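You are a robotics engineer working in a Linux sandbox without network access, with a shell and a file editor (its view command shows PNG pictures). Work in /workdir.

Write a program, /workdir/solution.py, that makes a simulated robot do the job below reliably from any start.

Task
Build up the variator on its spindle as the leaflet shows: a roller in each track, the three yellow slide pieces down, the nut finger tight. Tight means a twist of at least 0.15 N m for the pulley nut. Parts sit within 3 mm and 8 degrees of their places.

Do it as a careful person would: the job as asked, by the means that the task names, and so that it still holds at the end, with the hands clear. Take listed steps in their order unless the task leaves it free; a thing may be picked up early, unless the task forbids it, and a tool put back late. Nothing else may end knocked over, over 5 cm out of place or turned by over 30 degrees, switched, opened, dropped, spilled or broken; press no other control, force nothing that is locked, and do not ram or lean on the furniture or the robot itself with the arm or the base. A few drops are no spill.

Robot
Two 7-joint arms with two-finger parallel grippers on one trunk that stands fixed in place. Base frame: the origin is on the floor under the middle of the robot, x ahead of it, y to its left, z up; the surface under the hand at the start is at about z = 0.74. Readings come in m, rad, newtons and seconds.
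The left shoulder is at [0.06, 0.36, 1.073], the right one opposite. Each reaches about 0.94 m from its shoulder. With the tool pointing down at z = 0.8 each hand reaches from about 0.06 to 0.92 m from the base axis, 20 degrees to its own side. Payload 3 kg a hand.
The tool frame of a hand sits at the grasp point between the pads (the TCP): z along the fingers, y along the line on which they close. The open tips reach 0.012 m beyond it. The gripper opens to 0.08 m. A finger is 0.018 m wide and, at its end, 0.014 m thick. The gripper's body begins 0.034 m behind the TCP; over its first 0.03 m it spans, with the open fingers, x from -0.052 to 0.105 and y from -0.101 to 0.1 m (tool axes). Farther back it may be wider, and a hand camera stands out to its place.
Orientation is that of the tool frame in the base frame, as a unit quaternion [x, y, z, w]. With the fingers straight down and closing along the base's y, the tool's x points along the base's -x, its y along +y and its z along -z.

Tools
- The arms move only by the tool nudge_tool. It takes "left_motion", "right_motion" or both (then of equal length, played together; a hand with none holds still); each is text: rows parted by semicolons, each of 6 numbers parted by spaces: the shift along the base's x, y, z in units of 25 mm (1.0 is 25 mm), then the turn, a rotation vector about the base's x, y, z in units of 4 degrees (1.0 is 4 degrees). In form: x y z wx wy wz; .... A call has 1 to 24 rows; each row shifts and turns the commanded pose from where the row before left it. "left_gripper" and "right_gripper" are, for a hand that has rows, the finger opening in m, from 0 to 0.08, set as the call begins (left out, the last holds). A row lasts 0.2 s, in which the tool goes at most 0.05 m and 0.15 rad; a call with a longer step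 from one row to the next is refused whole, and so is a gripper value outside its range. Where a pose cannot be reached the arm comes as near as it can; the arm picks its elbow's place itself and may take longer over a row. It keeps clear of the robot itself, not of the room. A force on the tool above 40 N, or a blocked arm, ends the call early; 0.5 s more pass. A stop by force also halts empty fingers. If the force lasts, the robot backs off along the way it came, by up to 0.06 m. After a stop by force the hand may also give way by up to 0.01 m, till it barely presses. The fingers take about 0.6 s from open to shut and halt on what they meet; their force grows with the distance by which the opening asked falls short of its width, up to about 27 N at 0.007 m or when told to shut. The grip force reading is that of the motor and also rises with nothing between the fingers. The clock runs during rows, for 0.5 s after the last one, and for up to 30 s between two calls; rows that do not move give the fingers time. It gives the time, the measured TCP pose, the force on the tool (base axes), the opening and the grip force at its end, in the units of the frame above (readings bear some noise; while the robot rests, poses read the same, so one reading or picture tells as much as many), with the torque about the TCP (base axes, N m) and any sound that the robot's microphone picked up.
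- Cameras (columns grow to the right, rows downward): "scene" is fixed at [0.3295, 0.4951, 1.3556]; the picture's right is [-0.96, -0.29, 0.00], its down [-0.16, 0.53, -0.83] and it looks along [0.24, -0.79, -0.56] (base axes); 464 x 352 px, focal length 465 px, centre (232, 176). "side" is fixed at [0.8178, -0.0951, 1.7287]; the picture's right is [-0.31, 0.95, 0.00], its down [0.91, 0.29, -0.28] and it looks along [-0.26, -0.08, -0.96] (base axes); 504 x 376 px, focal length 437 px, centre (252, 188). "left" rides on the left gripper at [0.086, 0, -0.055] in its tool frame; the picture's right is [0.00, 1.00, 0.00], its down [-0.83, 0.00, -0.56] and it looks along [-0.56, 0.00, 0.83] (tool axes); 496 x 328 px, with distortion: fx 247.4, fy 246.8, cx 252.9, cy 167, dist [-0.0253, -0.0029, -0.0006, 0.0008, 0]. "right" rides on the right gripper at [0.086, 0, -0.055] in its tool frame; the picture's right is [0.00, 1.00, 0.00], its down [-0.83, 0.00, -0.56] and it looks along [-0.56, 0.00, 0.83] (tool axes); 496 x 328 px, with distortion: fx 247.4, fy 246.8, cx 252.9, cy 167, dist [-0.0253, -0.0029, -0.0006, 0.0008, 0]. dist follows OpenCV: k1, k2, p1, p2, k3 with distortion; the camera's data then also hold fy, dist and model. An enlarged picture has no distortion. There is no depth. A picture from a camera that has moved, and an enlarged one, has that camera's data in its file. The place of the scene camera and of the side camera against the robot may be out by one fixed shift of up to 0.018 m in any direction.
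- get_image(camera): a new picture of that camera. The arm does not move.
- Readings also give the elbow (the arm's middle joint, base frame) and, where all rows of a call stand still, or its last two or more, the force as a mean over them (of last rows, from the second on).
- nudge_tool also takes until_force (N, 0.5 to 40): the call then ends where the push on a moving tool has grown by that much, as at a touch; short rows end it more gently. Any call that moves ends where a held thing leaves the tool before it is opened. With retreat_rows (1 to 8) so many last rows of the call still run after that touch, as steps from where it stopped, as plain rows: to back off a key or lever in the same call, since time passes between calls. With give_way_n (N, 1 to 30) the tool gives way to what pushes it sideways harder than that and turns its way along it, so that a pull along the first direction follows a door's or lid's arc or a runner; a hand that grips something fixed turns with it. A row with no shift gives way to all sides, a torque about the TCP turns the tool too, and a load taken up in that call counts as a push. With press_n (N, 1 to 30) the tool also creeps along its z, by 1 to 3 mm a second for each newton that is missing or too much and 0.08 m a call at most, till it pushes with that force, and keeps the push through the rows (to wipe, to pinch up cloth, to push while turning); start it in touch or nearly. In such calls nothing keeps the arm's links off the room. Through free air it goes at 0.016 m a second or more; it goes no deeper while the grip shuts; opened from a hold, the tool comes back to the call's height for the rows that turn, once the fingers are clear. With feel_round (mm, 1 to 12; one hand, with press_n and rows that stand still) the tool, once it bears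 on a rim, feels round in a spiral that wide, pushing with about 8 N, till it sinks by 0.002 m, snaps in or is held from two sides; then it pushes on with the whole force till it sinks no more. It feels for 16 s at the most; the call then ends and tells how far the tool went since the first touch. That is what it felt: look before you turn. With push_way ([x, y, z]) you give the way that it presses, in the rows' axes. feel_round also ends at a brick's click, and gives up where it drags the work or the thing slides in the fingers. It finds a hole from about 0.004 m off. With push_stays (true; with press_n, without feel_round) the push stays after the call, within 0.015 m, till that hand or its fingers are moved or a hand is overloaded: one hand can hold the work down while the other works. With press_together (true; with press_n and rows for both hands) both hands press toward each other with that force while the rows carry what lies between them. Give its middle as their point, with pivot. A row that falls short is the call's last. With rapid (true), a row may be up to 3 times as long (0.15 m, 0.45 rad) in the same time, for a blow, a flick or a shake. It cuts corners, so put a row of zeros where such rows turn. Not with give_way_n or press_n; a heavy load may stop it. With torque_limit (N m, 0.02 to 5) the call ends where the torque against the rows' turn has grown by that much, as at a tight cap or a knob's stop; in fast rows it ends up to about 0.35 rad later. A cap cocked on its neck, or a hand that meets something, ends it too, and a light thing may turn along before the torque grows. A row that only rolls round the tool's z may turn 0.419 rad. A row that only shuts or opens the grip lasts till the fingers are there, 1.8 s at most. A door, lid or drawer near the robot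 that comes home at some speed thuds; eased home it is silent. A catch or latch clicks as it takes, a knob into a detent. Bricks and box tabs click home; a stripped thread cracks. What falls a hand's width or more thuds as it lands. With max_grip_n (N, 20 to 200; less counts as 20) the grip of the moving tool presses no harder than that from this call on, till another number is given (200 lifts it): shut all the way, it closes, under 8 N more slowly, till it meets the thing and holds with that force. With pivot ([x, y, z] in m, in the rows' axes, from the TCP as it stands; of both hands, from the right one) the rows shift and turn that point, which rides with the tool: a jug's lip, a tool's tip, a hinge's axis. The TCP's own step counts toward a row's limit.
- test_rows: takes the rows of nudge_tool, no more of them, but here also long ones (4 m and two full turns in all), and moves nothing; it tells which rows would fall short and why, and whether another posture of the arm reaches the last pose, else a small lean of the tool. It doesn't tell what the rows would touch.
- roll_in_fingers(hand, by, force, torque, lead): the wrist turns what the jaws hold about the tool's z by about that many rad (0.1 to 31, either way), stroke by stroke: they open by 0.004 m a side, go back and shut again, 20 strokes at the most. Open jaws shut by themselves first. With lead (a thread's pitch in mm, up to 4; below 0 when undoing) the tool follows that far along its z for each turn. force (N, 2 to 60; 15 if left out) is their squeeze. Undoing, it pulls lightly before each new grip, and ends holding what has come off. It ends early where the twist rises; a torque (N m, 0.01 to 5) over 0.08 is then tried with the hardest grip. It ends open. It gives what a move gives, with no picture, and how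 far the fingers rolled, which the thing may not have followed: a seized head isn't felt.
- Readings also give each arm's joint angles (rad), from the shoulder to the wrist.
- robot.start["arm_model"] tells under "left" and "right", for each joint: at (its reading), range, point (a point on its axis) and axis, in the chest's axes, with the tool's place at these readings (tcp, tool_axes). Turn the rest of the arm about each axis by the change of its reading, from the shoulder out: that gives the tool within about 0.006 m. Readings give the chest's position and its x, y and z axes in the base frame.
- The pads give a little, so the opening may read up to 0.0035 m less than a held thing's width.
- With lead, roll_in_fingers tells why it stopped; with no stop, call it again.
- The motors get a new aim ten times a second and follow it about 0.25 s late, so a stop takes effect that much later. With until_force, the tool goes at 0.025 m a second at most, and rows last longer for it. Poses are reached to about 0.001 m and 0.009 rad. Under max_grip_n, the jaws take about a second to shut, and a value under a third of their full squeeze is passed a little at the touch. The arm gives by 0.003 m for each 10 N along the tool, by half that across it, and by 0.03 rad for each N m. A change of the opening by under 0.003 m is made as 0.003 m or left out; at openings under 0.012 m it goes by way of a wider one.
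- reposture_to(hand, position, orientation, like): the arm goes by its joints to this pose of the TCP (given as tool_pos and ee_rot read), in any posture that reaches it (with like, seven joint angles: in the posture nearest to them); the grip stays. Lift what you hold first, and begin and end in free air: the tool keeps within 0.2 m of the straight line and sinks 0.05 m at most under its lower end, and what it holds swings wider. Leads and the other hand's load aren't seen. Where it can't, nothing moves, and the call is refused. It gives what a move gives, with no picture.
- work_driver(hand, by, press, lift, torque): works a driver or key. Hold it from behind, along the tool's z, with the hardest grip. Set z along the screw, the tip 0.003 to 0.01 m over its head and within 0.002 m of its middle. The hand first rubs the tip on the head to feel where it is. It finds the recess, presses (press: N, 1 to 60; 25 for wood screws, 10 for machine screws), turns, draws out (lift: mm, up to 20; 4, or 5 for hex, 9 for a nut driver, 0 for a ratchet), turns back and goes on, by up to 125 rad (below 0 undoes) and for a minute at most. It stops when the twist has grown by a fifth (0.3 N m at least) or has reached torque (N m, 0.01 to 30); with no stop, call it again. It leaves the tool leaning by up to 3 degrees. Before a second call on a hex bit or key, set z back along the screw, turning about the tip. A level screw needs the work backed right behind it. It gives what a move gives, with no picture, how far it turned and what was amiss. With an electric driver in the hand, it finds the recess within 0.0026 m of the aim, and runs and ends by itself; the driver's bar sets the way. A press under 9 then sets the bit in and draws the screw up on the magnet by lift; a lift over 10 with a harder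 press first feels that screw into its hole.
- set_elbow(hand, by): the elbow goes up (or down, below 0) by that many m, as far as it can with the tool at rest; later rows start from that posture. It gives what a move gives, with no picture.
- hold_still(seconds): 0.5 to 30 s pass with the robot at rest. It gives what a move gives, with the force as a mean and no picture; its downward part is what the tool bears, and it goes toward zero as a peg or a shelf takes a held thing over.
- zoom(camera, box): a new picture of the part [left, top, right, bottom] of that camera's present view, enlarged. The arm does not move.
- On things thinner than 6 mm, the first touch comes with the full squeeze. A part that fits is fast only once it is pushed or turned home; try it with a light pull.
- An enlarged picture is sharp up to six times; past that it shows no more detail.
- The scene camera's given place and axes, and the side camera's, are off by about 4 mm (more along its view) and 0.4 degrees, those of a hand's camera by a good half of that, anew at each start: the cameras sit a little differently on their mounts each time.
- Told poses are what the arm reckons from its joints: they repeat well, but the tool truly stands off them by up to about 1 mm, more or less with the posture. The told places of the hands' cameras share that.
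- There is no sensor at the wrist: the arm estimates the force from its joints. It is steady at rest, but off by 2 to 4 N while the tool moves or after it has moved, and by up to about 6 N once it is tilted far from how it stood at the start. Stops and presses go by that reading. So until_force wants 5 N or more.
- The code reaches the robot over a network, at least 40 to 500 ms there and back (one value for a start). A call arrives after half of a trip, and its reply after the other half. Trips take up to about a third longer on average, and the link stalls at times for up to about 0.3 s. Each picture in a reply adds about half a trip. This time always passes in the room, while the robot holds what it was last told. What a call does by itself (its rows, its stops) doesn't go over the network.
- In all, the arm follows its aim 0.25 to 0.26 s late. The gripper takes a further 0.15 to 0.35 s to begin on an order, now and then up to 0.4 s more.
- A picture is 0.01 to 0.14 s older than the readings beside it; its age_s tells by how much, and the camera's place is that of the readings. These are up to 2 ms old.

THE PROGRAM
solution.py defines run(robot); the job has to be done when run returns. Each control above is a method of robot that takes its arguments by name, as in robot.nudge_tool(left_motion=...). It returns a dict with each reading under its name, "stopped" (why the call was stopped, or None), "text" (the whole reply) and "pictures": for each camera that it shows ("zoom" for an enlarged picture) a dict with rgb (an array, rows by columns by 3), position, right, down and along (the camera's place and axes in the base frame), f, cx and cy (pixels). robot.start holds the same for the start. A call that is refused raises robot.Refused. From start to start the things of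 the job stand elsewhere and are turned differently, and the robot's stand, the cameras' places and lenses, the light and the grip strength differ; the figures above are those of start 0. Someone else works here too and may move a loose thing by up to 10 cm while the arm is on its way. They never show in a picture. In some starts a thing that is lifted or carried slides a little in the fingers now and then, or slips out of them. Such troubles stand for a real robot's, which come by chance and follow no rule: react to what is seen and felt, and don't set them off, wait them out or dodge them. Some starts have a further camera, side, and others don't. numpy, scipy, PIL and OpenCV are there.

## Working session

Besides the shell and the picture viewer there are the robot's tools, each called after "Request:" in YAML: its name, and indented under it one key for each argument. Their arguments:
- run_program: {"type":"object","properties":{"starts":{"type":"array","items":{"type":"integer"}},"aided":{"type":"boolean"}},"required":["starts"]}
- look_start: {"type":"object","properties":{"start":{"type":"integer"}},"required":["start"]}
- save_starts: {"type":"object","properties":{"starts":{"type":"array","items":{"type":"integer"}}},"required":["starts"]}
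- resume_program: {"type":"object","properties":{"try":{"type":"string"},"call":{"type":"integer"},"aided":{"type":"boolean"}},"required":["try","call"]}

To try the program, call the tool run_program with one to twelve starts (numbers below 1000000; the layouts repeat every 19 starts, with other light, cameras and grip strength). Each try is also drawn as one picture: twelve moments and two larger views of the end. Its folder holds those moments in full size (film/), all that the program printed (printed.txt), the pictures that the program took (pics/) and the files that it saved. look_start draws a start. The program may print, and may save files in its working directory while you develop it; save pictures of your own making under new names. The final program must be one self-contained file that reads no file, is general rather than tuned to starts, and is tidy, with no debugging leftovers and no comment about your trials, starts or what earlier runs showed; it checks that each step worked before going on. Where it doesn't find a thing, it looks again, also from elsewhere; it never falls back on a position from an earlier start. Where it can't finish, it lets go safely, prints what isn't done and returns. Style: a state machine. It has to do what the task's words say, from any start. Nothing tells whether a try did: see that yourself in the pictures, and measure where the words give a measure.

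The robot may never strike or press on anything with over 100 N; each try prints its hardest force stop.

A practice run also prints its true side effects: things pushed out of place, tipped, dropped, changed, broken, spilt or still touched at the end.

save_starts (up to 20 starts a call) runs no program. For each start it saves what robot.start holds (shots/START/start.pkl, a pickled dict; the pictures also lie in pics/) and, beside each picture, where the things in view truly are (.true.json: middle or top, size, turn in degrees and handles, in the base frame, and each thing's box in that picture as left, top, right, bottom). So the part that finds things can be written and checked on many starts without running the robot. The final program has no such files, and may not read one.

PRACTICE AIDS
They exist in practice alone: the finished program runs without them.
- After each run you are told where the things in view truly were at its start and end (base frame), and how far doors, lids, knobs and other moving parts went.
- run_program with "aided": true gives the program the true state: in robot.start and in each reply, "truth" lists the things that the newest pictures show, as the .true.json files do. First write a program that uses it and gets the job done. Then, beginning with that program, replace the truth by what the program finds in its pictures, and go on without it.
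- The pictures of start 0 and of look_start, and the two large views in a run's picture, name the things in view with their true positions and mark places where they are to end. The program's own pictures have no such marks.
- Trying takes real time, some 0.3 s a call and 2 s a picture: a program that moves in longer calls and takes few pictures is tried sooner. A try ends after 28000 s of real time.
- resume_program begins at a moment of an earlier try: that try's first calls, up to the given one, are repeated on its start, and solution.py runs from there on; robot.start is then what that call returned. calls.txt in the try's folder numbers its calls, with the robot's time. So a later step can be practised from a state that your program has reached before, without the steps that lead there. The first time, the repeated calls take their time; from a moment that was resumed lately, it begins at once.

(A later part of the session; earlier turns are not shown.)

```bash
cd /workdir; cat dev/p3_seeing.py dev/p4_arm.py
```

```text
# ---------------------------------------------------------------- seeing

Fit = namedtuple('Fit', 'pose score')
HEADINGS = 8
SURE = 0.28
TINTS = [(MAT, (0, 0)), (GREY, (-0.18, -0.12)), (GREEN, (0.42, 0.28)), (GOLD, (-0.35, 0.72)), (GOLD, (-0.24, 0.26)),
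         (WOOD, (-0.40, 0.18))]


class View:
    """A picture with the pose of its camera."""

    def __init__(self, picture, mount_error):
        self.rgb = np.asarray(picture['rgb'])
        self.height, self.width = self.rgb.shape[:2]
        self.told = frame(picture['position'], [picture['right'], picture['down'], picture['along']])
        self.focal = np.array([picture['f'], picture.get('fy', picture['f'])], float)
        self.centre = np.array([picture['cx'], picture['cy']], float) - 0.5
        self.dist = np.array(picture.get('dist', np.zeros(5)), float)
        exposure = 100 / max(np.median(self.rgb), 30)
        self.smooth = cv2.GaussianBlur(16 * np.sqrt(self.rgb.astype(np.float32) * np.float32(exposure) + 6), (0, 0), 0.9)
        self.grain = float(np.median(np.linalg.norm(self.smooth[1:] - self.smooth[:-1], axis=2)))
        self.screens = []
        self.correct(mount_error)
        self._headings = None

    def correct(self, mount_error):
        self.T = self.told @ mount_error
        self.eye = self.T[:3, 3]

    def project(self, points):
        p = (np.asarray(points, float) - self.eye) @ self.T[:3, :3]
        z = np.maximum(p[..., 2], 1e-3)
        x, y = p[..., 0] / z, p[..., 1] / z
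        if self.dist.any():
            k1, k2, p1, p2, k3 = self.dist[:5]
            r2 = np.minimum(x * x + y * y, 2.5)
            gain = 1 + r2 * (k1 + r2 * (k2 + r2 * k3))
            x, y = (x * gain + 2 * p1 * x * y + p2 * (r2 + 2 * x * x),
                    y * gain + 2 * p2 * x * y + p1 * (r2 + 2 * y * y))
        return np.stack([x, y], -1) * self.focal + self.centre

    def rays(self, pixels):
        xy = (np.asarray(pixels, float).reshape(-1, 2) - self.centre) / self.focal
        if self.dist.any():
            xy = cv2.undistortPoints(xy[:, None], np.eye(3), self.dist)[:, 0]
        return np.c_[xy, np.ones(len(xy))] @ self.T[:3, :3].T

    def on_level(self, pixels, z):
        rays = self.rays(pixels)
        return self.eye + rays * ((z - self.eye[2]) / rays[:, 2])[:, None]

    def pixels_per_m(self, point):
        return self.focal[0] / ((point - self.eye) @ self.T[:3, 2])

    def inside(self, pixels, margin=2):
        return np.all((pixels >= margin) & (pixels <= np.array([self.width, self.height]) - 1 - margin), axis=-1)

    @staticmethod
    def sample(image, pixels):
        grid = np.asarray(pixels, np.float32)
        return cv2.remap(image, grid[..., 0], grid[..., 1], cv2.INTER_LINEAR, borderMode=cv2.BORDER_REPLICATE)

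    def tint(self):
        """The colour without its brightness: the logarithms of green over red and of green over blue."""
        light = np.log(cv2.GaussianBlur(self.rgb.astype(np.float32), (0, 0), 1.2) + 8)
        return light[..., 1:2] - light[..., ::2]

    def paints(self, mat_tint):
        """For each pixel, the paint whose tint is nearest, given how the mat looks in this light."""
        names, tints = zip(*TINTS)
        misses = self.tint()[:, :, None] - np.float32(np.add(tints, mat_tint))
        return np.uint8(names)[np.argmin(np.sum(misses ** 2, axis=3), axis=2)]

    def trust(self, slope):
        """From 0 to 1: how surely a slope of the picture's colour is an edge."""
        excess = np.maximum(slope - self.grain - 0.3, 0)
        return excess / (excess + 2.0)

    def shows(self, points):
        """Which of the points are in the picture and behind none of its screens."""
        shown = self.inside(self.project(points), 3)
        for shape, place in self.screens:
            shown[shown] = ~shape.hides(place, self.eye, points[shown])
        return shown

    def outline(self, shape, T):
        """The shape's edge points in sight: their places, their pixels and their normals in the picture."""
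        index = shape.edges(T, self.eye)
        index = index[self.shows(carry(T, shape.points[index]))]
        points = carry(T, shape.points[index])
        pixels = self.project(points)
        along = unit(self.project(points + 1e-4 * shape.tangents[index] @ T[:3, :3].T) - pixels)
        return points, pixels, np.c_[-along[:, 1], along[:, 0]]

    def find_edges(self, pixels, normal, reach):
        """Along each normal: the offset to the picture's edge, and the trust in that edge."""
        if not len(pixels):
            return np.zeros(0), np.zeros(0)
        along = np.c_[normal[:, 1], -normal[:, 0]]
        steps = np.arange(-reach - 1.5, reach + 1.6, 0.5)
        line = pixels[:, None] + steps[None, :, None] * normal[:, None]
        profile = sum(self.sample(self.smooth, line + k * along[:, None]) for k in (-2, -1, 0, 1, 2)) / 5
        slope = np.linalg.norm(profile[:, 2:] - profile[:, :-2], axis=2)
        left, mid, right = slope[:, :-2], slope[:, 1:-1], slope[:, 2:]
        offsets = steps[2:-2]
        merit = np.where((mid >= left) & (mid > right), self.trust(mid), 0)
        best = np.argmax(merit * np.exp(-0.5 * (offsets / reach) ** 2), axis=1)
        pick = np.arange(len(best)), best
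        fine = 0.25 * (left[pick] - right[pick]) / np.minimum(left[pick] - 2 * mid[pick] + right[pick], -1e-6)
        return offsets[best] + np.clip(fine, -0.5, 0.5), merit[pick]

    def headings(self):
        """Half-size maps of the evidence for an edge, one for each direction of its normal."""
        if self._headings is None:
            gx, gy = (cv2.Sobel(self.smooth, cv2.CV_32F, *order) / 8 for order in ((1, 0), (0, 1)))
            maps = []
            for angle in np.arange(HEADINGS) * np.pi / HEADINGS:
                c, s = np.float32(np.cos(angle)), np.float32(np.sin(angle))
                across, along = np.linalg.norm(gx * c + gy * s, axis=2), np.linalg.norm(gy * c - gx * s, axis=2)
                evidence = self.trust(across) * across ** 2 / (across ** 2 + 4 * along ** 2 + 1e-6)
                maps.append(cv2.GaussianBlur(evidence, (0, 0), 1.5)[::2, ::2])
            self._headings = np.array(maps)
        return self._headings


def slide_over(view, shape, T, radius):
    """The best match among all level shifts of a pose up to radius."""
    _, pixels, normal = view.outline(shape, T)
    if len(pixels) < 20:
        return Fit(T, 0.0)
    keep = slice(None, None, 1 + len(pixels) // 250)
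    heading = np.round(np.arctan2(normal[keep, 1], normal[keep, 0]) / np.pi * HEADINGS).astype(int) % HEADINGS
    maps = view.headings()
    middle = carry(T, shape.middle)
    span = int(radius * view.pixels_per_m(middle) / 2) + 1
    padded = np.pad(maps, ((0, 0), (span, span + 1), (span, span + 1)))
    total = np.zeros((2 * span + 1, 2 * span + 1), np.float32)
    for k, (u, v) in zip(heading, np.round(pixels[keep] / 2).astype(int)):
        total += padded[k, v:v + 2 * span + 1, u:u + 2 * span + 1]
    row, column = np.unravel_index(np.argmax(total), total.shape)
    moved = view.on_level(view.project(middle) + 2 * (np.array([column, row]) - span), middle[2])[0]
    return Fit(pose(moved - middle) @ T, float(total[row, column]) / len(heading))


def robust_step(jacobian, residual, weight, scale, prior, offset):
    """A least-squares step that lets stray edges go and keeps near the prior (given as inverse spreads)."""
    step = np.zeros(jacobian.shape[1])
    for _ in range(5):
        w = weight / (1 + ((residual - jacobian @ step) / scale) ** 2) / scale ** 2
        step = np.linalg.solve(jacobian.T @ (jacobian * w[:, None]) + prior.T @ prior,
                               jacobian.T @ (w * residual) - prior.T @ prior @ offset)
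    return step


def edge_terms(view, shape, T, reach, pivot):
    """How the shape's edges miss the picture's, and how a shift and a turn about pivot would move them."""
    points, pixels, normal = view.outline(shape, T)
    offset, trust = view.find_edges(pixels, normal, reach)
    gradient = np.stack([np.sum((view.project(points + 1e-5 * axis) - pixels) * normal, axis=1) / 1e-5
                         for axis in np.eye(3)], axis=1)
    jacobian = np.c_[gradient, np.cross(points - pivot, gradient)]
    return jacobian, offset, trust * min(1, 80 / max(len(points), 1))


def agreement(view, shape, T):
    """From 0 to 1: the share of the shape's edges that the picture shows where they should be."""
    _, pixels, normal = view.outline(shape, T)
    if len(pixels) < 20:
        return 0.0
    offset, trust = view.find_edges(pixels, normal, 3)
    width = max(0.9, 0.16 * MM * view.pixels_per_m(T[:3, 3]))
    return float(np.mean(trust * np.exp(-0.5 * (offset / width) ** 2)))


def refine(views, shape, T, slack, axes=np.eye(3), spin=None):
    """Fits the shape's edges to the pictures; slack gives the spreads (mm, degrees) of the start pose in axes."""
    spread = np.array(slack, float) * (MM, MM, MM, DEG, DEG, DEG)
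    prior = np.kron(np.eye(2), axes.T) / spread[:, None]
    if spin is not None:
        prior = np.vstack([prior, np.r_[0, 0, 0, T[:3, :3] @ spin] / (0.01 * DEG)])
    total = np.zeros(6)
    for reach in (10, 7, 5, 4, 3, 2):
        pivot = carry(T, shape.middle)
        terms = [edge_terms(view, shape, T, reach, pivot) for view in views]
        jacobian, offset, weight = (np.concatenate(column) for column in zip(*terms))
        step = robust_step(jacobian, offset, weight, reach / 4, prior, total)
        total += step
        T = pose(pivot + step[:3], step[3:]) @ pose(-pivot) @ T
    return Fit(T, float(np.mean([agreement(view, shape, T) for view in views])))


def best_fit(view, shape, poses, radius, slack, axes=np.eye(3), spin=None, tries=3):
    """Slides each pose over the picture and refines the most promising ones."""
    rough = sorted((slide_over(view, shape, T, radius) for T in poses), key=lambda fit: -fit.score)
    fits = [refine([view], shape, fit.pose, slack, axes, spin) for fit in rough[:tries]]
    return max(fits, key=lambda fit: fit.score)


def looks_like(view, kind, fit, mat_tint):
    """Whether the picture has the part's edges and its paint where the fit puts them."""
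    points = carry(fit.pose, kind.shape.middle + 0.85 * (kind.skin - kind.shape.middle))
    pixels = np.round(view.project(points[view.shows(points)])).astype(int)
    if fit.score < SURE or len(pixels) < 8:
        return False
    return np.mean(view.paints(mat_tint)[pixels[:, 1], pixels[:, 0]] == kind.paint) > (0.1 if kind is BOSS else 0.4)


FREE = (6, 6, 6, 10, 10, 10)
LEVEL = (6, 6, 0.01, 0.01, 0.01, 10)


def recognise(view, kind, point, level, table, radius, known=()):
    """The best fit of a kind of part about a point, and whether it lies plainly on the table."""
    rough = sorted((slide_over(view, kind.shape, T, radius) for T in kind.ways_to_lie(point, level) + list(known)),
                   key=lambda fit: -fit.score)
    results = []
    for fit in rough[:6 if kind.fallen or kind.lean else 3]:
        fit = refine([view], kind.shape, fit.pose, FREE, spin=kind.spin)
        results.append((fit, False))
        lying = kind.at_rest(fit.pose, table)
        middle, height = carry(fit.pose, kind.shape.middle), carry(lying, kind.shape.middle)[2]
        if abs(middle[2] - height) < 0.04 * np.linalg.norm(middle - view.eye):
            lying = pose(view.on_level(view.project(middle), height)[0] - carry(lying, kind.shape.middle)) @ lying
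            results.append((refine([view], kind.shape, lying, LEVEL, spin=kind.spin), True))
    return max(results, key=lambda result: result[0].score * (1.15 if result[1] else 1))


def calibrate(fixture_views, finger_views, fixture, mount_error):
    """The hand camera's true seat and the fixture's pose, from pictures of the fixture and of the fingertips."""
    prior = np.diag(1 / np.array([4 * MM] * 3 + [0.5 * DEG] * 3 + [20 * MM] * 3 + [5 * DEG]))
    total = np.zeros(10)
    for reach in (24, 16, 10, 6, 4, 3, 2, 2):
        sights = [(view, FIXTURE, fixture) for view in fixture_views]
        sights += [(view, PAD, place) for view, places in finger_views for place in places]
        rows = []
        for view, shape, T in sights:
            view.correct(mount_error)
            by_camera, offset, weight = edge_terms(view, shape, T, reach, view.eye)
            by_fixture = np.zeros((len(offset), 4))
            if shape is FIXTURE:
                by_fixture[:, :3] = by_camera[:, :3]
                by_fixture[:, 3] = by_camera[:, 5] + np.cross(view.eye - T[:3, 3], by_camera[:, :3])[:, 2]
            else:
                weight = weight * 0.05
            rows.append((np.c_[-by_camera @ np.kron(np.eye(2), view.T[:3, :3]), by_fixture], offset, weight))
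        jacobian, offset, weight = (np.concatenate(column) for column in zip(*rows))
        step = robust_step(jacobian, offset, weight, reach / 4, prior, total)
        total += step
        mount_error = mount_error @ pose(step[:3], step[3:6])
        fixture = stepped(fixture, np.r_[step[6:9], 0, 0, step[9]])
    for view in fixture_views:
        view.correct(mount_error)
    return mount_error, Fit(fixture, min(agreement(view, FIXTURE, fixture) for view in fixture_views))


# ---------------------------------------------------------------- the arm

WIDE_OPEN = 0.08
TOUCH = 8.0


class Setback(Exception):
    """A step did not go as it should; the text says what was seen or felt."""


class Chain:
    """The joints of one arm. Its postures keep the elbow over the line from the shoulder to the wrist."""

    def __init__(self, start, side):
        model = start['arm_model'][side]
        chest = frame(start['chest position'], start['chest axes'])
        self.axes = unit(model['axis']) @ chest[:3, :3].T
        self.points = carry(chest, model['point'])
        self.tool = chest @ frame(model['tcp'], model['tool_axes'])
        self.angles = np.array(model['at'])
        self.low, self.high = (np.array(model['range']) + (0.08, -0.08)).T
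        self.low[3] = 0.5
        self.shoulder = self.points[0]

    def forward(self, angles):
        """The tool poses for a stack of postures, and how each joint moves the tool there."""
        T = pose(np.zeros((len(angles), 3)))
        axes, points = [], []
        for axis, point, turn in zip(self.axes, self.points, (angles - self.angles).T):
            axes.append(T[:, :3, :3] @ axis)
            points.append(carry(T, point[None])[:, 0])
            T = T @ pose(point, np.outer(turn, axis)) @ pose(-point)
        T = T @ self.tool
        return T, np.concatenate([np.cross(axes, T[:, :3, 3] - points), axes], axis=2).transpose(1, 2, 0)

    def solve(self, tools):
        """The postures for a stack of tool poses, and which of them the arm can take."""
        offset = tools[:, :3, 3] - 0.2 * tools[:, :3, 2] - self.shoulder
        bearing = np.arctan2(offset[:, 1], offset[:, 0])
        angles = np.tile([0, 0.4, 0, 2.0, 0, 0.8, 0], (len(tools), 1))
        angles[:, 0], angles[:, 2] = np.maximum(bearing, 0), np.minimum(bearing, 0)
        angles[:, 6] = bearing - yaw_of(tools @ DOWN)
        for _ in range(20):
            reached, jacobian = self.forward(angles)
            jacobian[:, :, 2] = 0
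            miss = difference(reached, tools)
            across = np.swapaxes(jacobian, 1, 2)
            step = (across @ np.linalg.solve(jacobian @ across + 1e-5 * np.eye(6), miss[..., None]))[..., 0]
            angles += step / np.maximum(1, np.abs(step).max(1, keepdims=True) / 0.3)
        middle = (self.low[6] + self.high[6]) / 2
        angles[:, 6] = wrapped(angles[:, 6] - middle) + middle
        within = np.all((angles > self.low) & (angles < self.high), axis=1) & (np.abs(angles[:, 4]) < 1.4)
        return angles, within & (np.abs(miss).max(1) < 0.3 * MM)


class Arm:
    """One arm with its gripper and its camera."""

    def __init__(self, robot, side):
        self.robot, self.side = robot, side
        self.reading = robot.start
        self.aim = self.tool
        self.held_gap = None
        self.chain = Chain(robot.start, side)
        self.mount_error = np.eye(4)
        self.lens = View(robot.start['pictures'][side], self.mount_error)
        self.mount = inverse(self.tool) @ self.lens.told
        self.mount_samples = 1

    @property
    def tool(self):
        turn = Rotation.from_quat(self.reading[self.side + '_ee_rot']).as_rotvec()
        return pose(self.reading[self.side + '_tool_pos'], turn)

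    @property
    def gap(self):
        return self.reading[self.side + '_finger_gap']

    @property
    def angles(self):
        return np.array(self.reading[self.side + '_joint angles'])

    def call(self, control, aim=None, **arguments):
        """Gives an order that leaves the tool at aim, if it runs to its end; tells why it stopped, or None."""
        try:
            self.reading = getattr(self.robot, control)(**arguments)
        except self.robot.Refused as refusal:
            raise Setback(f'{control} was refused: {refusal}') from refusal
        stop = self.reading['stopped']
        short = any('out of reach' in key for key in self.reading)
        self.aim = self.tool if stop or short or aim is None else aim
        if self.held_gap and (self.gap < self.held_gap - 5 * MM or 'left the tool' in (stop or '')):
            self.held_gap = None
            raise Setback('the part left the fingers')
        return stop

    def play(self, path, opening=None, **options):
        """Runs through a list of tool poses; tells why it stopped early, or None."""
        if opening is not None:
            options[self.side + '_gripper'] = round(float(np.clip(opening, 0, WIDE_OPEN)), 4)
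        for first in range(0, len(path), 24):
            poses = np.array([self.aim] + list(path[first:first + 24]))
            steps = difference(poses[:-1], poses[1:]) / np.repeat([0.025, 4 * DEG], 3)
            options[self.side + '_motion'] = '; '.join(' '.join(f'{value:.4f}' for value in step) for step in steps)
            stop = self.call('nudge_tool', poses[-1], **options)
            if stop:
                return stop
        return None

    def line(self, target, stride):
        step = difference(self.aim, target)
        count = int(np.ceil(max(np.linalg.norm(step[:3]) / stride, np.linalg.norm(step[3:]) / 0.06, 1)))
        return [stepped(self.aim, step * (k + 1) / count) for k in range(count)]

    def expect(self, target, stop):
        miss = difference(self.tool, target)
        if stop or np.linalg.norm(miss[:3]) > 5 * MM or np.linalg.norm(miss[3:]) > 3 * DEG:
            raise Setback(stop or f'the hand ended {np.linalg.norm(miss[:3]) / MM:.0f} mm from its aim')

    def move(self, target, stride=15 * MM):
        """Goes straight through free air."""
        self.expect(target, self.play(self.line(target, stride)))

    def swing(self, target, angles):
        """Goes by the joints through free air."""
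        turn = Rotation.from_matrix(target[:3, :3]).as_quat()
        self.expect(target, self.call('reposture_to', target, hand=self.side, position=target[:3, 3].tolist(),
                                      orientation=turn.tolist(), like=angles.tolist()))

    def creep(self, target):
        """Goes slowly, up to the target or to a touch that a second try confirms; tells whether it touched."""
        for _ in range(4):
            before = self.tool[:3, 3]
            if not self.play(self.line(target, 4 * MM), until_force=TOUCH):
                return False
            if np.linalg.norm(self.tool[:3, 3] - before) < 1.5 * MM or np.linalg.norm(self.tool[:3, 3] - target[:3, 3]) < 3 * MM:
                break
        return True

    def settle(self, target, point, tolerance=0.3 * MM):
        """Nudges the tool till a point that rides with it reads where it should be, against the joints' friction."""
        for _ in range(5):
            miss = carry(target, point) - carry(self.tool, point)
            turn = difference(self.tool, target)[3:]
            if np.linalg.norm(miss * (1, 1, 0.4)) < tolerance and np.linalg.norm(turn) < 0.5 * DEG:
                break
            self.move(stepped(self.aim, 0.7 * np.r_[miss, turn]))

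    def open_to(self, opening):
        self.held_gap = None
        self.play([self.aim], opening)

    def finger_poses(self, tool):
        half = self.gap / 2
        return [tool @ upright(0, half, 0), tool @ upright(0, -half, 0, np.pi)]

    def view_from(self, picture):
        view = View(picture, self.mount_error)
        view.tool = view.told @ inverse(self.mount)
        view.screens = [(FINGER, place) for place in self.finger_poses(view.tool)]
        return view

    def look(self):
        return self.view_from(self.robot.get_image(camera=self.side)['pictures'][self.side])

    def zoom(self, box):
        reply = self.robot.zoom(camera=self.side, box=[int(round(side)) for side in box])
        return self.view_from(reply['pictures']['zoom'])

    def look_at(self, points, margin=4 * MM):
        """An enlarged picture that holds these points."""
        lens = self.lens
        lens.told = self.tool @ self.mount
        lens.correct(self.mount_error)
        pixels = lens.project(points).reshape(-1, 2)
        size = np.array([lens.width, lens.height], float)
        extent = np.ptp(pixels, axis=0) + 2 * margin * lens.pixels_per_m(np.reshape(points, (-1, 3)).mean(0))
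        half = size * np.clip(np.max(extent / size), 1 / 6, 0.9) / 2
        middle = np.clip((pixels.min(0) + pixels.max(0)) / 2, half, size - half)
        return self.zoom(np.r_[middle - half, middle + half])

    def look_over(self):
        """Six enlarged pictures that cover the view down to the fingertips."""
        width, height = self.lens.width, self.lens.height
        return [self.zoom([left * width, top * height, (left + 0.4) * width, (top + 0.4) * height])
                for top in (0, 0.31) for left in (0, 0.3, 0.6)]

    def learn_mount(self, view):
        """Averages the camera's told place on the hand over the pictures, as single readings are rounded."""
        self.mount_samples += 1
        self.mount = stepped(self.mount, difference(self.mount, inverse(self.tool) @ view.told) / self.mount_samples)
```

```bash
cd /workdir; cat dev/p5_bench.py dev/p6_planner.py
```

```text
# ---------------------------------------------------------------- the bench

Board = namedtuple('Board', 'pose half_width')
BOARD_LEAN = 33 * DEG
BOARD_HEIGHT = 0.28
LITTER_HEIGHT = 10 * MM
FAR = 0.05


def disc(radius):
    return cv2.getStructuringElement(cv2.MORPH_ELLIPSE, (2 * radius + 1, 2 * radius + 1))


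def distance_to(mask):
    return cv2.distanceTransform(np.uint8(~mask), cv2.DIST_L2, 5) * MM


class Bench:
    """The fixture, the parts and what else stands about; its maps have cells of 1 mm, with rows along y."""
    CELLS = (660, 840)

    def __init__(self, fixture):
        self.fixture = fixture
        self.table = fixture[2, 3]
        self.corner = fixture[:3, 3] - (0.32, 0.42, 0)
        self.parts = []
        self.boards = []
        self.wall = -np.inf
        self.top = np.ones(self.CELLS[::-1], bool)
        self.litter = np.full(self.CELLS[::-1], FAR)
        self.free = self.litter

    def places(self, cells):
        cells = np.asarray(cells, float)
        return self.corner + np.concatenate([cells, 0 * cells[..., :1]], axis=-1) * MM

    def read(self, chart, points):
        cells = np.clip(np.round((points[..., :2] - self.corner[:2]) / MM).astype(int), 0, np.subtract(self.CELLS, 1))
        return chart[cells[..., 1], cells[..., 0]]

    def chart(self, views, mat_tint):
        """The paints in these pictures, laid out on the table."""
        chart = np.full(self.CELLS[::-1], UNSEEN, np.uint8)
        for view in views:
            lens = np.array([[view.focal[0], 0, view.centre[0]], [0, view.focal[1], view.centre[1]], [0, 0, 1]])
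            to_pixels = lens @ view.T[:3, :3].T @ np.c_[MM * X, MM * Y, self.corner - view.eye]
            piece = cv2.warpPerspective(view.paints(mat_tint), to_pixels, self.CELLS, borderValue=UNSEEN,
                                        flags=cv2.INTER_NEAREST | cv2.WARP_INVERSE_MAP)
            chart = np.where(piece == UNSEEN, chart, piece)
        return chart

    def shadow(self, eye, points, margin=3):
        """The cells that a thing with these corners hides from the eye."""
        rays = points - eye
        cells = ((eye + rays * ((self.table - eye[2]) / rays[:, 2:]))[:, :2] - self.corner[:2]) / MM
        mask = np.zeros(self.CELLS[::-1], np.uint8)
        cv2.fillConvexPoly(mask, cv2.convexHull(np.int32(np.round(cells))), 1)
        return cv2.dilate(mask, disc(margin)) > 0

    def explained(self, eye):
        """For each paint, the cells in which the things known so far show it to the eye."""
        beyond = ~self.top
        for board in self.boards:
            face = [(height * np.tan(BOARD_LEAN), side * board.half_width, height) for height in (0, 0.15) for side in (-1, 1)]
            beyond = beyond | self.shadow(eye, carry(board.pose, face))
        cells = {GREY: beyond.copy(), GREEN: beyond.copy(), GOLD: beyond.copy()}
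        shaft = np.linalg.norm(FIXTURE.corners[:, :2], axis=1) < 10 * MM
        base = FIXTURE.corners[:, 2] < 15 * MM
        for which in (shaft, base, ~shaft & ~base):
            cells[GREY] |= self.shadow(eye, carry(self.fixture, FIXTURE.corners[which]))
        for part in self.parts:
            corners = part.kind.shape.corners
            cells[GREY] |= self.shadow(eye, carry(part.pose, corners))
            core = self.shadow(eye, carry(part.pose, corners[np.linalg.norm(corners[:, :2], axis=1) < 17 * MM]))
            if part.kind is ROLLER:
                cells[GREEN] |= core
            if part.kind in (SHEAVE, SLIDE, NUT) or part.kind is ROLLER and not part.seated:
                cells[GOLD] |= core
        return cells

    def patches(self, chart, eye):
        """The patches of paint that nothing known explains: their places and the kinds they may be, big ones first."""
        left = {paint: np.uint8((chart == paint) & ~cells) for paint, cells in self.explained(eye).items()}
        width = distance_to(cv2.morphologyEx(left[GREY] | left[GOLD], cv2.MORPH_CLOSE, disc(9)) == 0)
        while width.max() > 28 * MM:
            cell = np.unravel_index(np.argmax(width), width.shape)[::-1]
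            yield self.places(cell), (SHEAVE, PLATE)
            cv2.circle(width, tuple(map(int, cell)), 70, 0, -1)
        for paint, kinds in ((GREEN, (ROLLER,)), (GOLD, (SLIDE, NUT)), (GREY, (BOSS, WASHER))):
            mask = cv2.morphologyEx(left[paint], cv2.MORPH_OPEN, disc(2 if paint == GOLD else 1))
            _, _, sizes, middles = cv2.connectedComponentsWithStats(cv2.morphologyEx(mask, cv2.MORPH_CLOSE, disc(3)))
            for area, middle in sorted(zip(sizes[:, cv2.CC_STAT_AREA], middles), key=lambda patch: -patch[0]):
                if 50 < area < 1800:
                    yield self.places(middle), kinds

    def outline_table(self, charts):
        """Finds the top of the table, the wall beside it and the feet of the leaflets that stand on it."""
        bare = cv2.morphologyEx(np.uint8(np.any([chart == MAT for chart in charts], axis=0)), cv2.MORPH_OPEN, disc(4))
        _, labels, sizes, _ = cv2.connectedComponentsWithStats(bare)
        bare = (bare > 0) & (sizes[labels, cv2.CC_STAT_AREA] > 5000)
        rows, columns = np.nonzero(bare)
        self.wall = self.corner[1] + np.percentile(rows, 0.2) * MM
        top = np.zeros(bare.shape, np.uint8)
        cv2.fillConvexPoly(top, cv2.convexHull(np.int32(np.c_[columns, rows])), 1)
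        rows = np.unique(rows)
        ends = self.places(np.c_[bare.shape[1] - np.argmax(bare[rows, ::-1], axis=1), rows])
        seen = np.any([chart != UNSEEN for chart in charts], axis=0)
        ends = ends[(ends[:, 0] > self.fixture[0, 3] + 0.08) & self.read(seen, ends + 10 * MM * X)]
        self.boards, open_ends = [], np.ones(len(ends), bool)
        while len(self.boards) < 3 and open_ends.sum() > 50:
            board, on_it = self.straightest(ends, open_ends)
            if on_it.sum() < 50:
                break
            self.boards.append(board)
            open_ends &= ~on_it
            foot = carry(board.pose, rectangle(0, 0.3, -board.half_width, board.half_width, 0))
            cv2.fillConvexPoly(top, np.int32((foot - self.corner)[:, :2] / MM), 0)
        self.top = top > 0

    @staticmethod
    def straightest(ends, open_ends):
        """The longest straight stretch among the far ends of the mat that no mat shows behind."""
        best = (None, np.zeros(len(ends), bool))
        for yaw in np.arange(-25, 25.1, 0.5) * DEG:
            depth = ends[:, 0] * np.cos(yaw) + ends[:, 1] * np.sin(yaw)
            bins = np.round(depth[open_ends] / (2 * MM))
            values, counts = np.unique(bins, return_counts=True)
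            foot = np.mean(depth[open_ends][np.abs(bins - values[np.argmax(counts)]) <= 1])
            near = open_ends & (np.abs(depth - foot) < 2 * MM)
            stretch = np.cumsum(depth > foot + 6 * MM)
            near &= stretch == np.argmax(np.bincount(stretch, near))
            if near.sum() > best[1].sum():
                first, last = ends[near][[0, -1]]
                best = Board(upright(*(first + last) / 2, yaw), np.linalg.norm(last - first) / 2 + 2 * MM), near
        return best

    def note_litter(self, sights):
        """Maps the low things that are no parts, and how far each cell is from them and from the table's edge."""
        charts = [chart for chart, _ in sights]
        bare = np.any([chart == MAT for chart in charts], axis=0)
        other = np.any([(chart == WOOD) | (chart != UNSEEN) & ~self.explained(eye)[GREY] for chart, eye in sights], axis=0)
        litter = cv2.morphologyEx(np.uint8(other & ~bare & self.top), cv2.MORPH_OPEN, disc(2)) > 0
        seen = np.any([chart != UNSEEN for chart in charts], axis=0)
        self.litter = distance_to(litter)
        self.free = distance_to(litter | ~self.top | ~seen)

    def seated(self, kind):
        return [part for part in self.parts if part.seated and part.kind is kind]

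    def loose(self, kind=None):
        return [part for part in self.parts if not part.seated and kind in (None, part.kind)]

    def missing(self, kind):
        return sum(part.kind is kind for part in self.parts) < kind.count

    def due(self):
        """The kind of part that the leaflet asks for next, or None."""
        return next((kind for kind in STEPS if len(self.seated(kind)) < kind.count), None)

    def off_spindle(self, point):
        return np.linalg.norm(point[..., :2] - self.fixture[:2, 3], axis=-1)

    def levels(self, eye, place):
        """The heights on which a thing may lie that the eye sees in front of this place on the table."""
        deck = self.table + (64.5 if self.seated(PLATE) else 47 if self.seated(SHEAVE) else 25) * MM
        over_deck = eye + (place - eye) * (deck + 8 * MM - eye[2]) / (place[2] - eye[2])
        return [self.table] + [deck] * bool(self.off_spindle(over_deck) < 60 * MM)

    def seats(self, kind):
        """The poses in which a part of this kind would sit right; the leaflet has one guide rib toward the robot."""
        sheave = self.seated(SHEAVE)
        centre = sheave[0].pose if sheave and kind.seat[0] else self.fixture
        first = (yaw_of(sheave[0].pose) if sheave else np.pi) + (30 * DEG if kind is ROLLER else 0)
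        count = {ROLLER: 6, SHEAVE: 3, PLATE: 3, SLIDE: 3}.get(kind, 12)
        return np.array([upright(*centre[:2, 3], self.table + kind.seat[1] * MM, first + 2 * np.pi * k / count)
                         @ pose(kind.seat[0] * MM * X) for k in range(count)])

    def free_seats(self, kind):
        return np.array([seat for seat in self.seats(kind)
                         if all(np.linalg.norm(seat[:3, 3] - part.pose[:3, 3]) > 10 * MM for part in self.seated(kind))])

    def posts(self, parts):
        fixed = np.array(FIXTURE_POSTS) * MM
        places = carry(self.fixture, fixed[:, (0, 1, 4)])
        return np.concatenate([np.c_[places[:, :2], fixed[:, 2:4], places[:, 2]]] + [part.posts() for part in parts])

    def obstacles(self, without=None):
        return self.posts([part for part in self.parts if part is not without])

    def obstacles_at_its_turn(self, part):
        """What will stand about when this part is due, with the variator as high as it gets."""
        later = STEPS[STEPS.index(part.kind):]
        others = [other for other in self.loose() if other is not part and other.kind in later]
        variator = [*self.fixture[:2, 3], 0, 55 * MM, self.table + (73 * MM if later[0] not in (BOSS, SHEAVE) else 0)]
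        return np.vstack([self.posts(others), variator])

    def clearance(self, points, posts):
        """For each set of points in a stack: its least distance from the posts, the leaflets and the wall."""
        x, y, z = np.moveaxis(np.float32(points), -1, 0)
        least = np.minimum(y - np.float32(self.wall), FAR)
        for board in self.boards:
            depth, side, height = np.moveaxis(np.float32(carry(inverse(board.pose), points)), -1, 0)
            outside = [height * np.sin(BOARD_LEAN) - depth * np.cos(BOARD_LEAN), np.abs(side) - board.half_width,
                       height - BOARD_HEIGHT]
            least = np.minimum(least, np.linalg.norm(np.maximum(outside, 0), axis=0))
        for px, py, inner, outer, top in np.float32(posts):
            near = (z < top + FAR) & (np.abs(x - px) < outer + FAR) & (np.abs(y - py) < outer + FAR)
            radius = np.hypot(x[near] - px, y[near] - py)
            aside = np.maximum(np.maximum(radius - outer, inner - radius), 0)
            least[near] = np.minimum(least[near], np.hypot(aside, np.maximum(z[near] - top, 0)))
        return least.min(axis=-1)

    def litter_clearance(self, points):
        above = np.maximum(points[..., 2] - self.table - LITTER_HEIGHT, 0)
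        return np.hypot(self.read(self.litter, points), above).min(axis=-1)


# ---------------------------------------------------------------- choosing grasps, places, viewpoints and routes

Grasp = namedtuple('Grasp', 'cost part pose tool width direct')
HOVER = 62 * MM
SPARE = 10 * MM
MARGIN = 14 * MM
EASY = 25
DETOUR = 45
PITCHES = np.arange(-35, 51, 5) * DEG
YAWS = np.arange(0, 360, 15) * DEG
NOTHING = np.zeros((0, 3))


def lacking(value, enough):
    """By how many mm a distance falls short."""
    return np.maximum(enough - value / MM, 0)


class Planner:
    """Weighs the ways in which the hand can do a thing; costs are in points, and lower is better."""

    def __init__(self, arm, bench):
        self.arm, self.bench, self.chain = arm, bench, arm.chain

    def room(self, tools, gap, posts, load=NOTHING, aloft=False):
        """The hand's least distance from everything; the table counts for its tips and its load only when aloft."""
        low = np.concatenate([both_fingers(TIP_SKIN, gap), load])
        points = carry(tools, np.concatenate([low, both_fingers(SHANK_SKIN, gap), ARM_SKIN]))
        heights = points[..., 2] - self.bench.table
        floor = heights.min(1) - LITTER_HEIGHT if aloft else heights[:, len(low):].min(1) - 3 * MM
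        return np.minimum(self.bench.clearance(points, posts), floor)

    def sight(self, tools, point, posts):
        """How far the line from the camera to a point passes from everything."""
        rays = (tools @ self.arm.mount)[:, :3, 3] - point
        return self.bench.clearance(point + unit(rays)[:, None] * np.arange(16, 130, 4)[:, None] * MM, posts)

    def workable(self, tools):
        """The postures at these poses, and whether the arm can come straight down to each from above."""
        angles, fine = self.chain.solve(np.concatenate([tools, raised(tools, HOVER)]))
        low, high = np.split(angles, 2)
        return low, np.logical_and(*np.split(fine, 2)) & (np.abs(high - low).max(1) < 0.7)

    def rate(self, part, poses, tools, grip, posts, direct):
        """The possible ones among these grasps of a part, each with its cost."""
        width = grip.width * MM
        tips = both_fingers(TIP_SKIN, width + SPARE)
        lift = np.maximum(self.bench.table + 0.3 * MM - carry(tools, tips)[..., 2].min(1), 0)
        tools = raised(tools, lift)
        angles, fine = self.workable(tools)
        fine &= lift <= max(grip.bite - 1, 0) * MM
        if not fine.any():
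            return []
        poses, tools, angles = poses[fine], tools[fine], angles[fine]
        room = self.room(tools, width + SPARE, posts)
        cost = 0.5 * lacking(room, 10) ** 2 + 8 * lacking(self.bench.litter_clearance(carry(tools, tips)), 3)
        cost += 0.3 * tilt_of(tools @ DOWN) / DEG + 30 * np.abs(tools[:, 2, 1]) + 2 * np.abs(angles - self.arm.angles).max(1)
        cost += lacking(self.sight(raised(tools, HOVER), part.middle, posts), 8) + DETOUR * (not direct)
        for missed in part.missed:
            cost += 25 * (np.linalg.norm(difference(tools, missed) / np.repeat([10 * MM, 25 * DEG], 3), axis=1) < 1)
        return [Grasp(cost[k], part, poses[k], tools[k], width, direct) for k in np.flatnonzero(room > 1.2 * MM)]

    def direct_grasps(self, part, posts):
        """The grasps with which the part can be fitted at once."""
        kind, grip = part.kind, part.kind.grips[0]
        if kind.askew(part.pose) > 40 * DEG:
            return []
        place = np.multiply(grip.centre, MM) + (TIP - grip.bite * MM) * UP
        holds = np.array([frame(place, [np.cross(UP, axis), axis, -UP]) for axis in grip.axes])
        if kind.seat[0]:
            holds = np.array([hold for hold in holds if self.chain.solve(self.bench.free_seats(kind) @ hold)[1].any()])
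        twins = [np.eye(4)]
        if kind is ROLLER:
            twins = [pose(turn=yaw * UP) @ pose(turn=roll * DEG * Y) for yaw in (0, np.pi) for roll in range(-30, 31, 10)]
        poses = np.repeat(kind.plainest(part.pose) @ np.array(twins), len(holds), axis=0)
        return self.rate(part, poses, poses @ np.tile(holds, (len(twins), 1, 1)), grip, posts, True) if len(holds) else []

    def fetching_grasps(self, part, posts):
        """The best grasps with which the part can be set down elsewhere, the right way up or nearer to that."""
        kind, place, grasps = part.kind, part.kind.plainest(part.pose), []
        pitches = PITCHES[np.abs(PITCHES) < 31 * DEG] if kind in (SHEAVE, PLATE) else PITCHES
        for grip in kind.grips[kind is ROLLER:]:
            tools = []
            for axis in np.array(grip.axes) @ place[:3, :3].T:
                if abs(axis[2]) < 0.15:
                    up = unit(UP - axis[2] * axis)
                    centre = carry(place, np.multiply(grip.centre, MM)) + (TIP + (0.5 - grip.bite) * MM) * up
                    tools += list(frame(centre, [np.cross(up, axis), axis, -up]) @ pose(turn=np.outer(pitches, Y)))
            if tools:
                grasps += self.rate(part, np.tile(place, (len(tools), 1, 1)), np.array(tools), grip, posts, False)
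        rated = [grasp._replace(cost=grasp.cost + self.settings(part, inverse(grasp.tool) @ place, grasp.width)[1][0])
                 for grasp in sorted(grasps, key=lambda grasp: grasp.cost)[:120]]
        return [grasp for grasp in rated if np.isfinite(grasp.cost)]

    def best_grasp(self, parts, fetch=False, at_its_turn=False):
        """The cheapest grasp of any of these parts, or None; with fetch, one for setting it aside."""
        posts = self.bench.obstacles_at_its_turn if at_its_turn else self.bench.obstacles
        grasps = [] if fetch else [grasp for part in parts for grasp in self.direct_grasps(part, posts(part))]
        if all(grasp.cost > DETOUR for grasp in grasps):
            grasps += [grasp for part in parts for grasp in self.fetching_grasps(part, posts(part))]
        return min(grasps, key=lambda grasp: grasp.cost, default=None)

    def settings(self, part, held, width):
        """Tool poses that set a held part down at the origin, with their costs, best first."""
        kind = part.kind
        exact = np.arctan2(*kind.up(DOWN @ held)[::2])
        tools = pointing_down((0, 0, 0)) @ pose(turn=np.outer(np.r_[PITCHES, -exact], Y))
        low = np.concatenate([carry(held, kind.skin), TIP_SKIN])
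        shift = -carry(tools @ held, kind.shape.middle[None])[:, 0]
        shift[:, 2] = -carry(tools, low)[..., 2].min(1)
        tools = pose(shift) @ tools
        off = kind.askew(tools @ held) / DEG
        if kind.askew(part.pose) > 135 * DEG:
            off = np.maximum(off - 90, 0)
        fall = carry(tools @ held, kind.skin)[..., 2].min(1)
        cost = 0.8 * off + 0.2 * tilt_of(tools @ DOWN) / DEG + 2 * fall / MM
        cost[(off > kind.tipping) | (carry(tools, PALM.corners)[..., 2].min(1) < 4 * MM)] = np.inf
        order = np.argsort(cost)
        return tools[order], cost[order]

    def clear_spots(self, part, posts, avoid):
        """Places on the table where a part may stand, the most promising ones first and well apart."""
        bench, radius = self.bench, part.kind.shape.radius
        spots = bench.places(np.mgrid[0:bench.CELLS[0]:10, 0:bench.CELLS[1]:10].reshape(2, -1).T)
        edge = bench.read(bench.free, spots) - min(radius, 55 * MM)
        round_about = bench.clearance(spots[:, None] + ring(min(radius, 55 * MM), 5 * MM, 16), posts)
        cost = lacking(edge, 25) + lacking(round_about, 35) + 0.5 * lacking(bench.off_spindle(spots), 150)
        cost += 0.3 * lacking(0.12 - np.abs(np.linalg.norm((spots - self.chain.shoulder)[:, :2], axis=1) - 0.53), 0)
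        cost += 30 * np.linalg.norm(spots - part.middle, axis=1) + 0.3 * lacking(spots[:, 1] - bench.wall, 130)
        cost[(edge < 2 * MM) | (round_about < 4 * MM)] = np.inf
        for spot in avoid:
            cost[np.linalg.norm((spots - spot)[:, :2], axis=1) < 30 * MM] = np.inf
        for _ in range(16):
            if np.isfinite(cost.min()):
                spot = spots[np.argmin(cost)]
                cost[np.linalg.norm(spots - spot, axis=1) < 35 * MM] = np.inf
                yield spot

    def putting_down(self, part, held, width, avoid):
        """The tool pose that sets a held part where it can best be taken again, or None."""
        kind, posts, best = part.kind, self.bench.obstacles(part), (np.inf, None)
        settings, costs = self.settings(part, held, width)
        count = min(3, np.isfinite(costs).sum())
        if not count:
            return None
        settings = (pose(turn=np.outer(YAWS, UP))[:, None] @ settings[:count]).reshape(-1, 4, 4)
        for spot in self.clear_spots(part, posts, avoid):
            tools = pose(spot) @ settings
            angles, fine = self.workable(tools)
            if not fine.any():
                continue
            tools, room = tools[fine], self.room(tools[fine], width + SPARE, posts)
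            cost = np.tile(costs[:count], len(YAWS))[fine] - costs[0] + lacking(room, 12) ** 2
            cost += 8 * lacking(self.bench.litter_clearance(carry(tools, np.r_[PALM.corners, both_fingers(TIP_SKIN, width + SPARE)])), 5)
            cost += np.abs(angles[fine] - self.arm.angles).max(1) + np.where(room > 3 * MM, 0, np.inf)
            for k in np.argsort(cost)[:5]:
                then = Part(kind, kind.at_rest(tools[k] @ held, self.bench.table))
                later = np.concatenate([posts, self.bench.obstacles_at_its_turn(part)])
                grasps = self.direct_grasps(then, later) or self.fetching_grasps(then, later)
                total = cost[k] + min((grasp.cost - DETOUR * (kind.askew(then.pose) > 1) for grasp in grasps), default=200)
                if total < best[0]:
                    best = total, tools[k]
                if total < EASY:
                    return tools[k]
        return best[1]

    def viewpoint(self, part, unlike=None):
        """A tool pose with a clear view of a part, the present one if it will do; unlike is an eye to keep away from."""
        point, posts, mount = part.middle, self.bench.obstacles(part), self.arm.mount
        nearest = 0.13 + part.kind.shape.radius
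        tools = [pointing_down((0, 0, 0), yaw, pitch * DEG) for yaw in YAWS[::2] for pitch in (-20, 0, 20)]
        tools = [pose(point - carry(tool @ mount, distance * Z)) @ tool for tool in tools for distance in (nearest, nearest + 0.06)]
        tools = np.array([self.arm.aim] + tools)
        angles, fine = self.chain.solve(tools)
        cameras = tools @ mount
        x, y, z = np.einsum('nij,ni->jn', cameras[:, :3, :3], point - cameras[:, :3, 3])
        fine[0] = (abs(x[0]) < 0.6 * z[0] and abs(y[0] + 0.1 * z[0]) < 0.36 * z[0] and z[0] < nearest + 0.08)
        cost = 2 * lacking(self.sight(tools, point, posts), 8) + 2 * np.abs(angles - self.arm.angles).max(1)
        cost[1:] += 5 + 0.1 * tilt_of(tools[1:] @ DOWN) / DEG + 50 * (z[1:] - nearest)
        if unlike is not None:
            cost += 60 * np.maximum(unit(cameras[:, :3, 3] - point) @ unit(unlike - point) - 0.8, 0) / 0.2
        for k in np.argsort(np.where(fine, cost, np.inf))[:fine.sum()]:
            if k == 0 or self.room(tools[[k]], self.arm.gap, self.bench.obstacles(), aloft=True)[0] > MARGIN:
                return tools[k]
        raise Setback(f'there is no place from which to see the {part.kind.name}')

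    def route(self, start, target, posts, load):
        """The lowest clear way: straight up, over by the joints, straight down. Gives its two corners and a posture."""
        lifts = np.array([0, 15, 30, 50, 75, 100, 130, 170, 220]) * MM
        corners = []
        for end in (start, target):
            tools = raised(end, lifts)
            angles, fine = self.chain.solve(tools)
            fine[0] |= end is start
            fine = np.logical_and.accumulate(fine) & (self.room(tools, self.arm.gap, posts, load, True) > MARGIN)
            corners.append([(lifts[k], tools[k], angles[k]) for k in np.flatnonzero(fine)])
        pairs = sorted(((a, b) for a in corners[0] for b in corners[1]), key=lambda pair: pair[0][0] + pair[1][0])
        for (_, first, leave), (_, second, arrive) in pairs:
            count = int(np.sum(np.abs(arrive - leave) * (0.7, 0.7, 0.5, 0.5, 0.3, 0.3, 0.12)) / (12 * MM)) + 3
            path = self.chain.forward(np.linspace(leave, arrive, count))[0]
            if self.room(path, self.arm.gap, posts, load, True).min() > MARGIN - 1 * MM:
                return first, second, arrive
        return None
```

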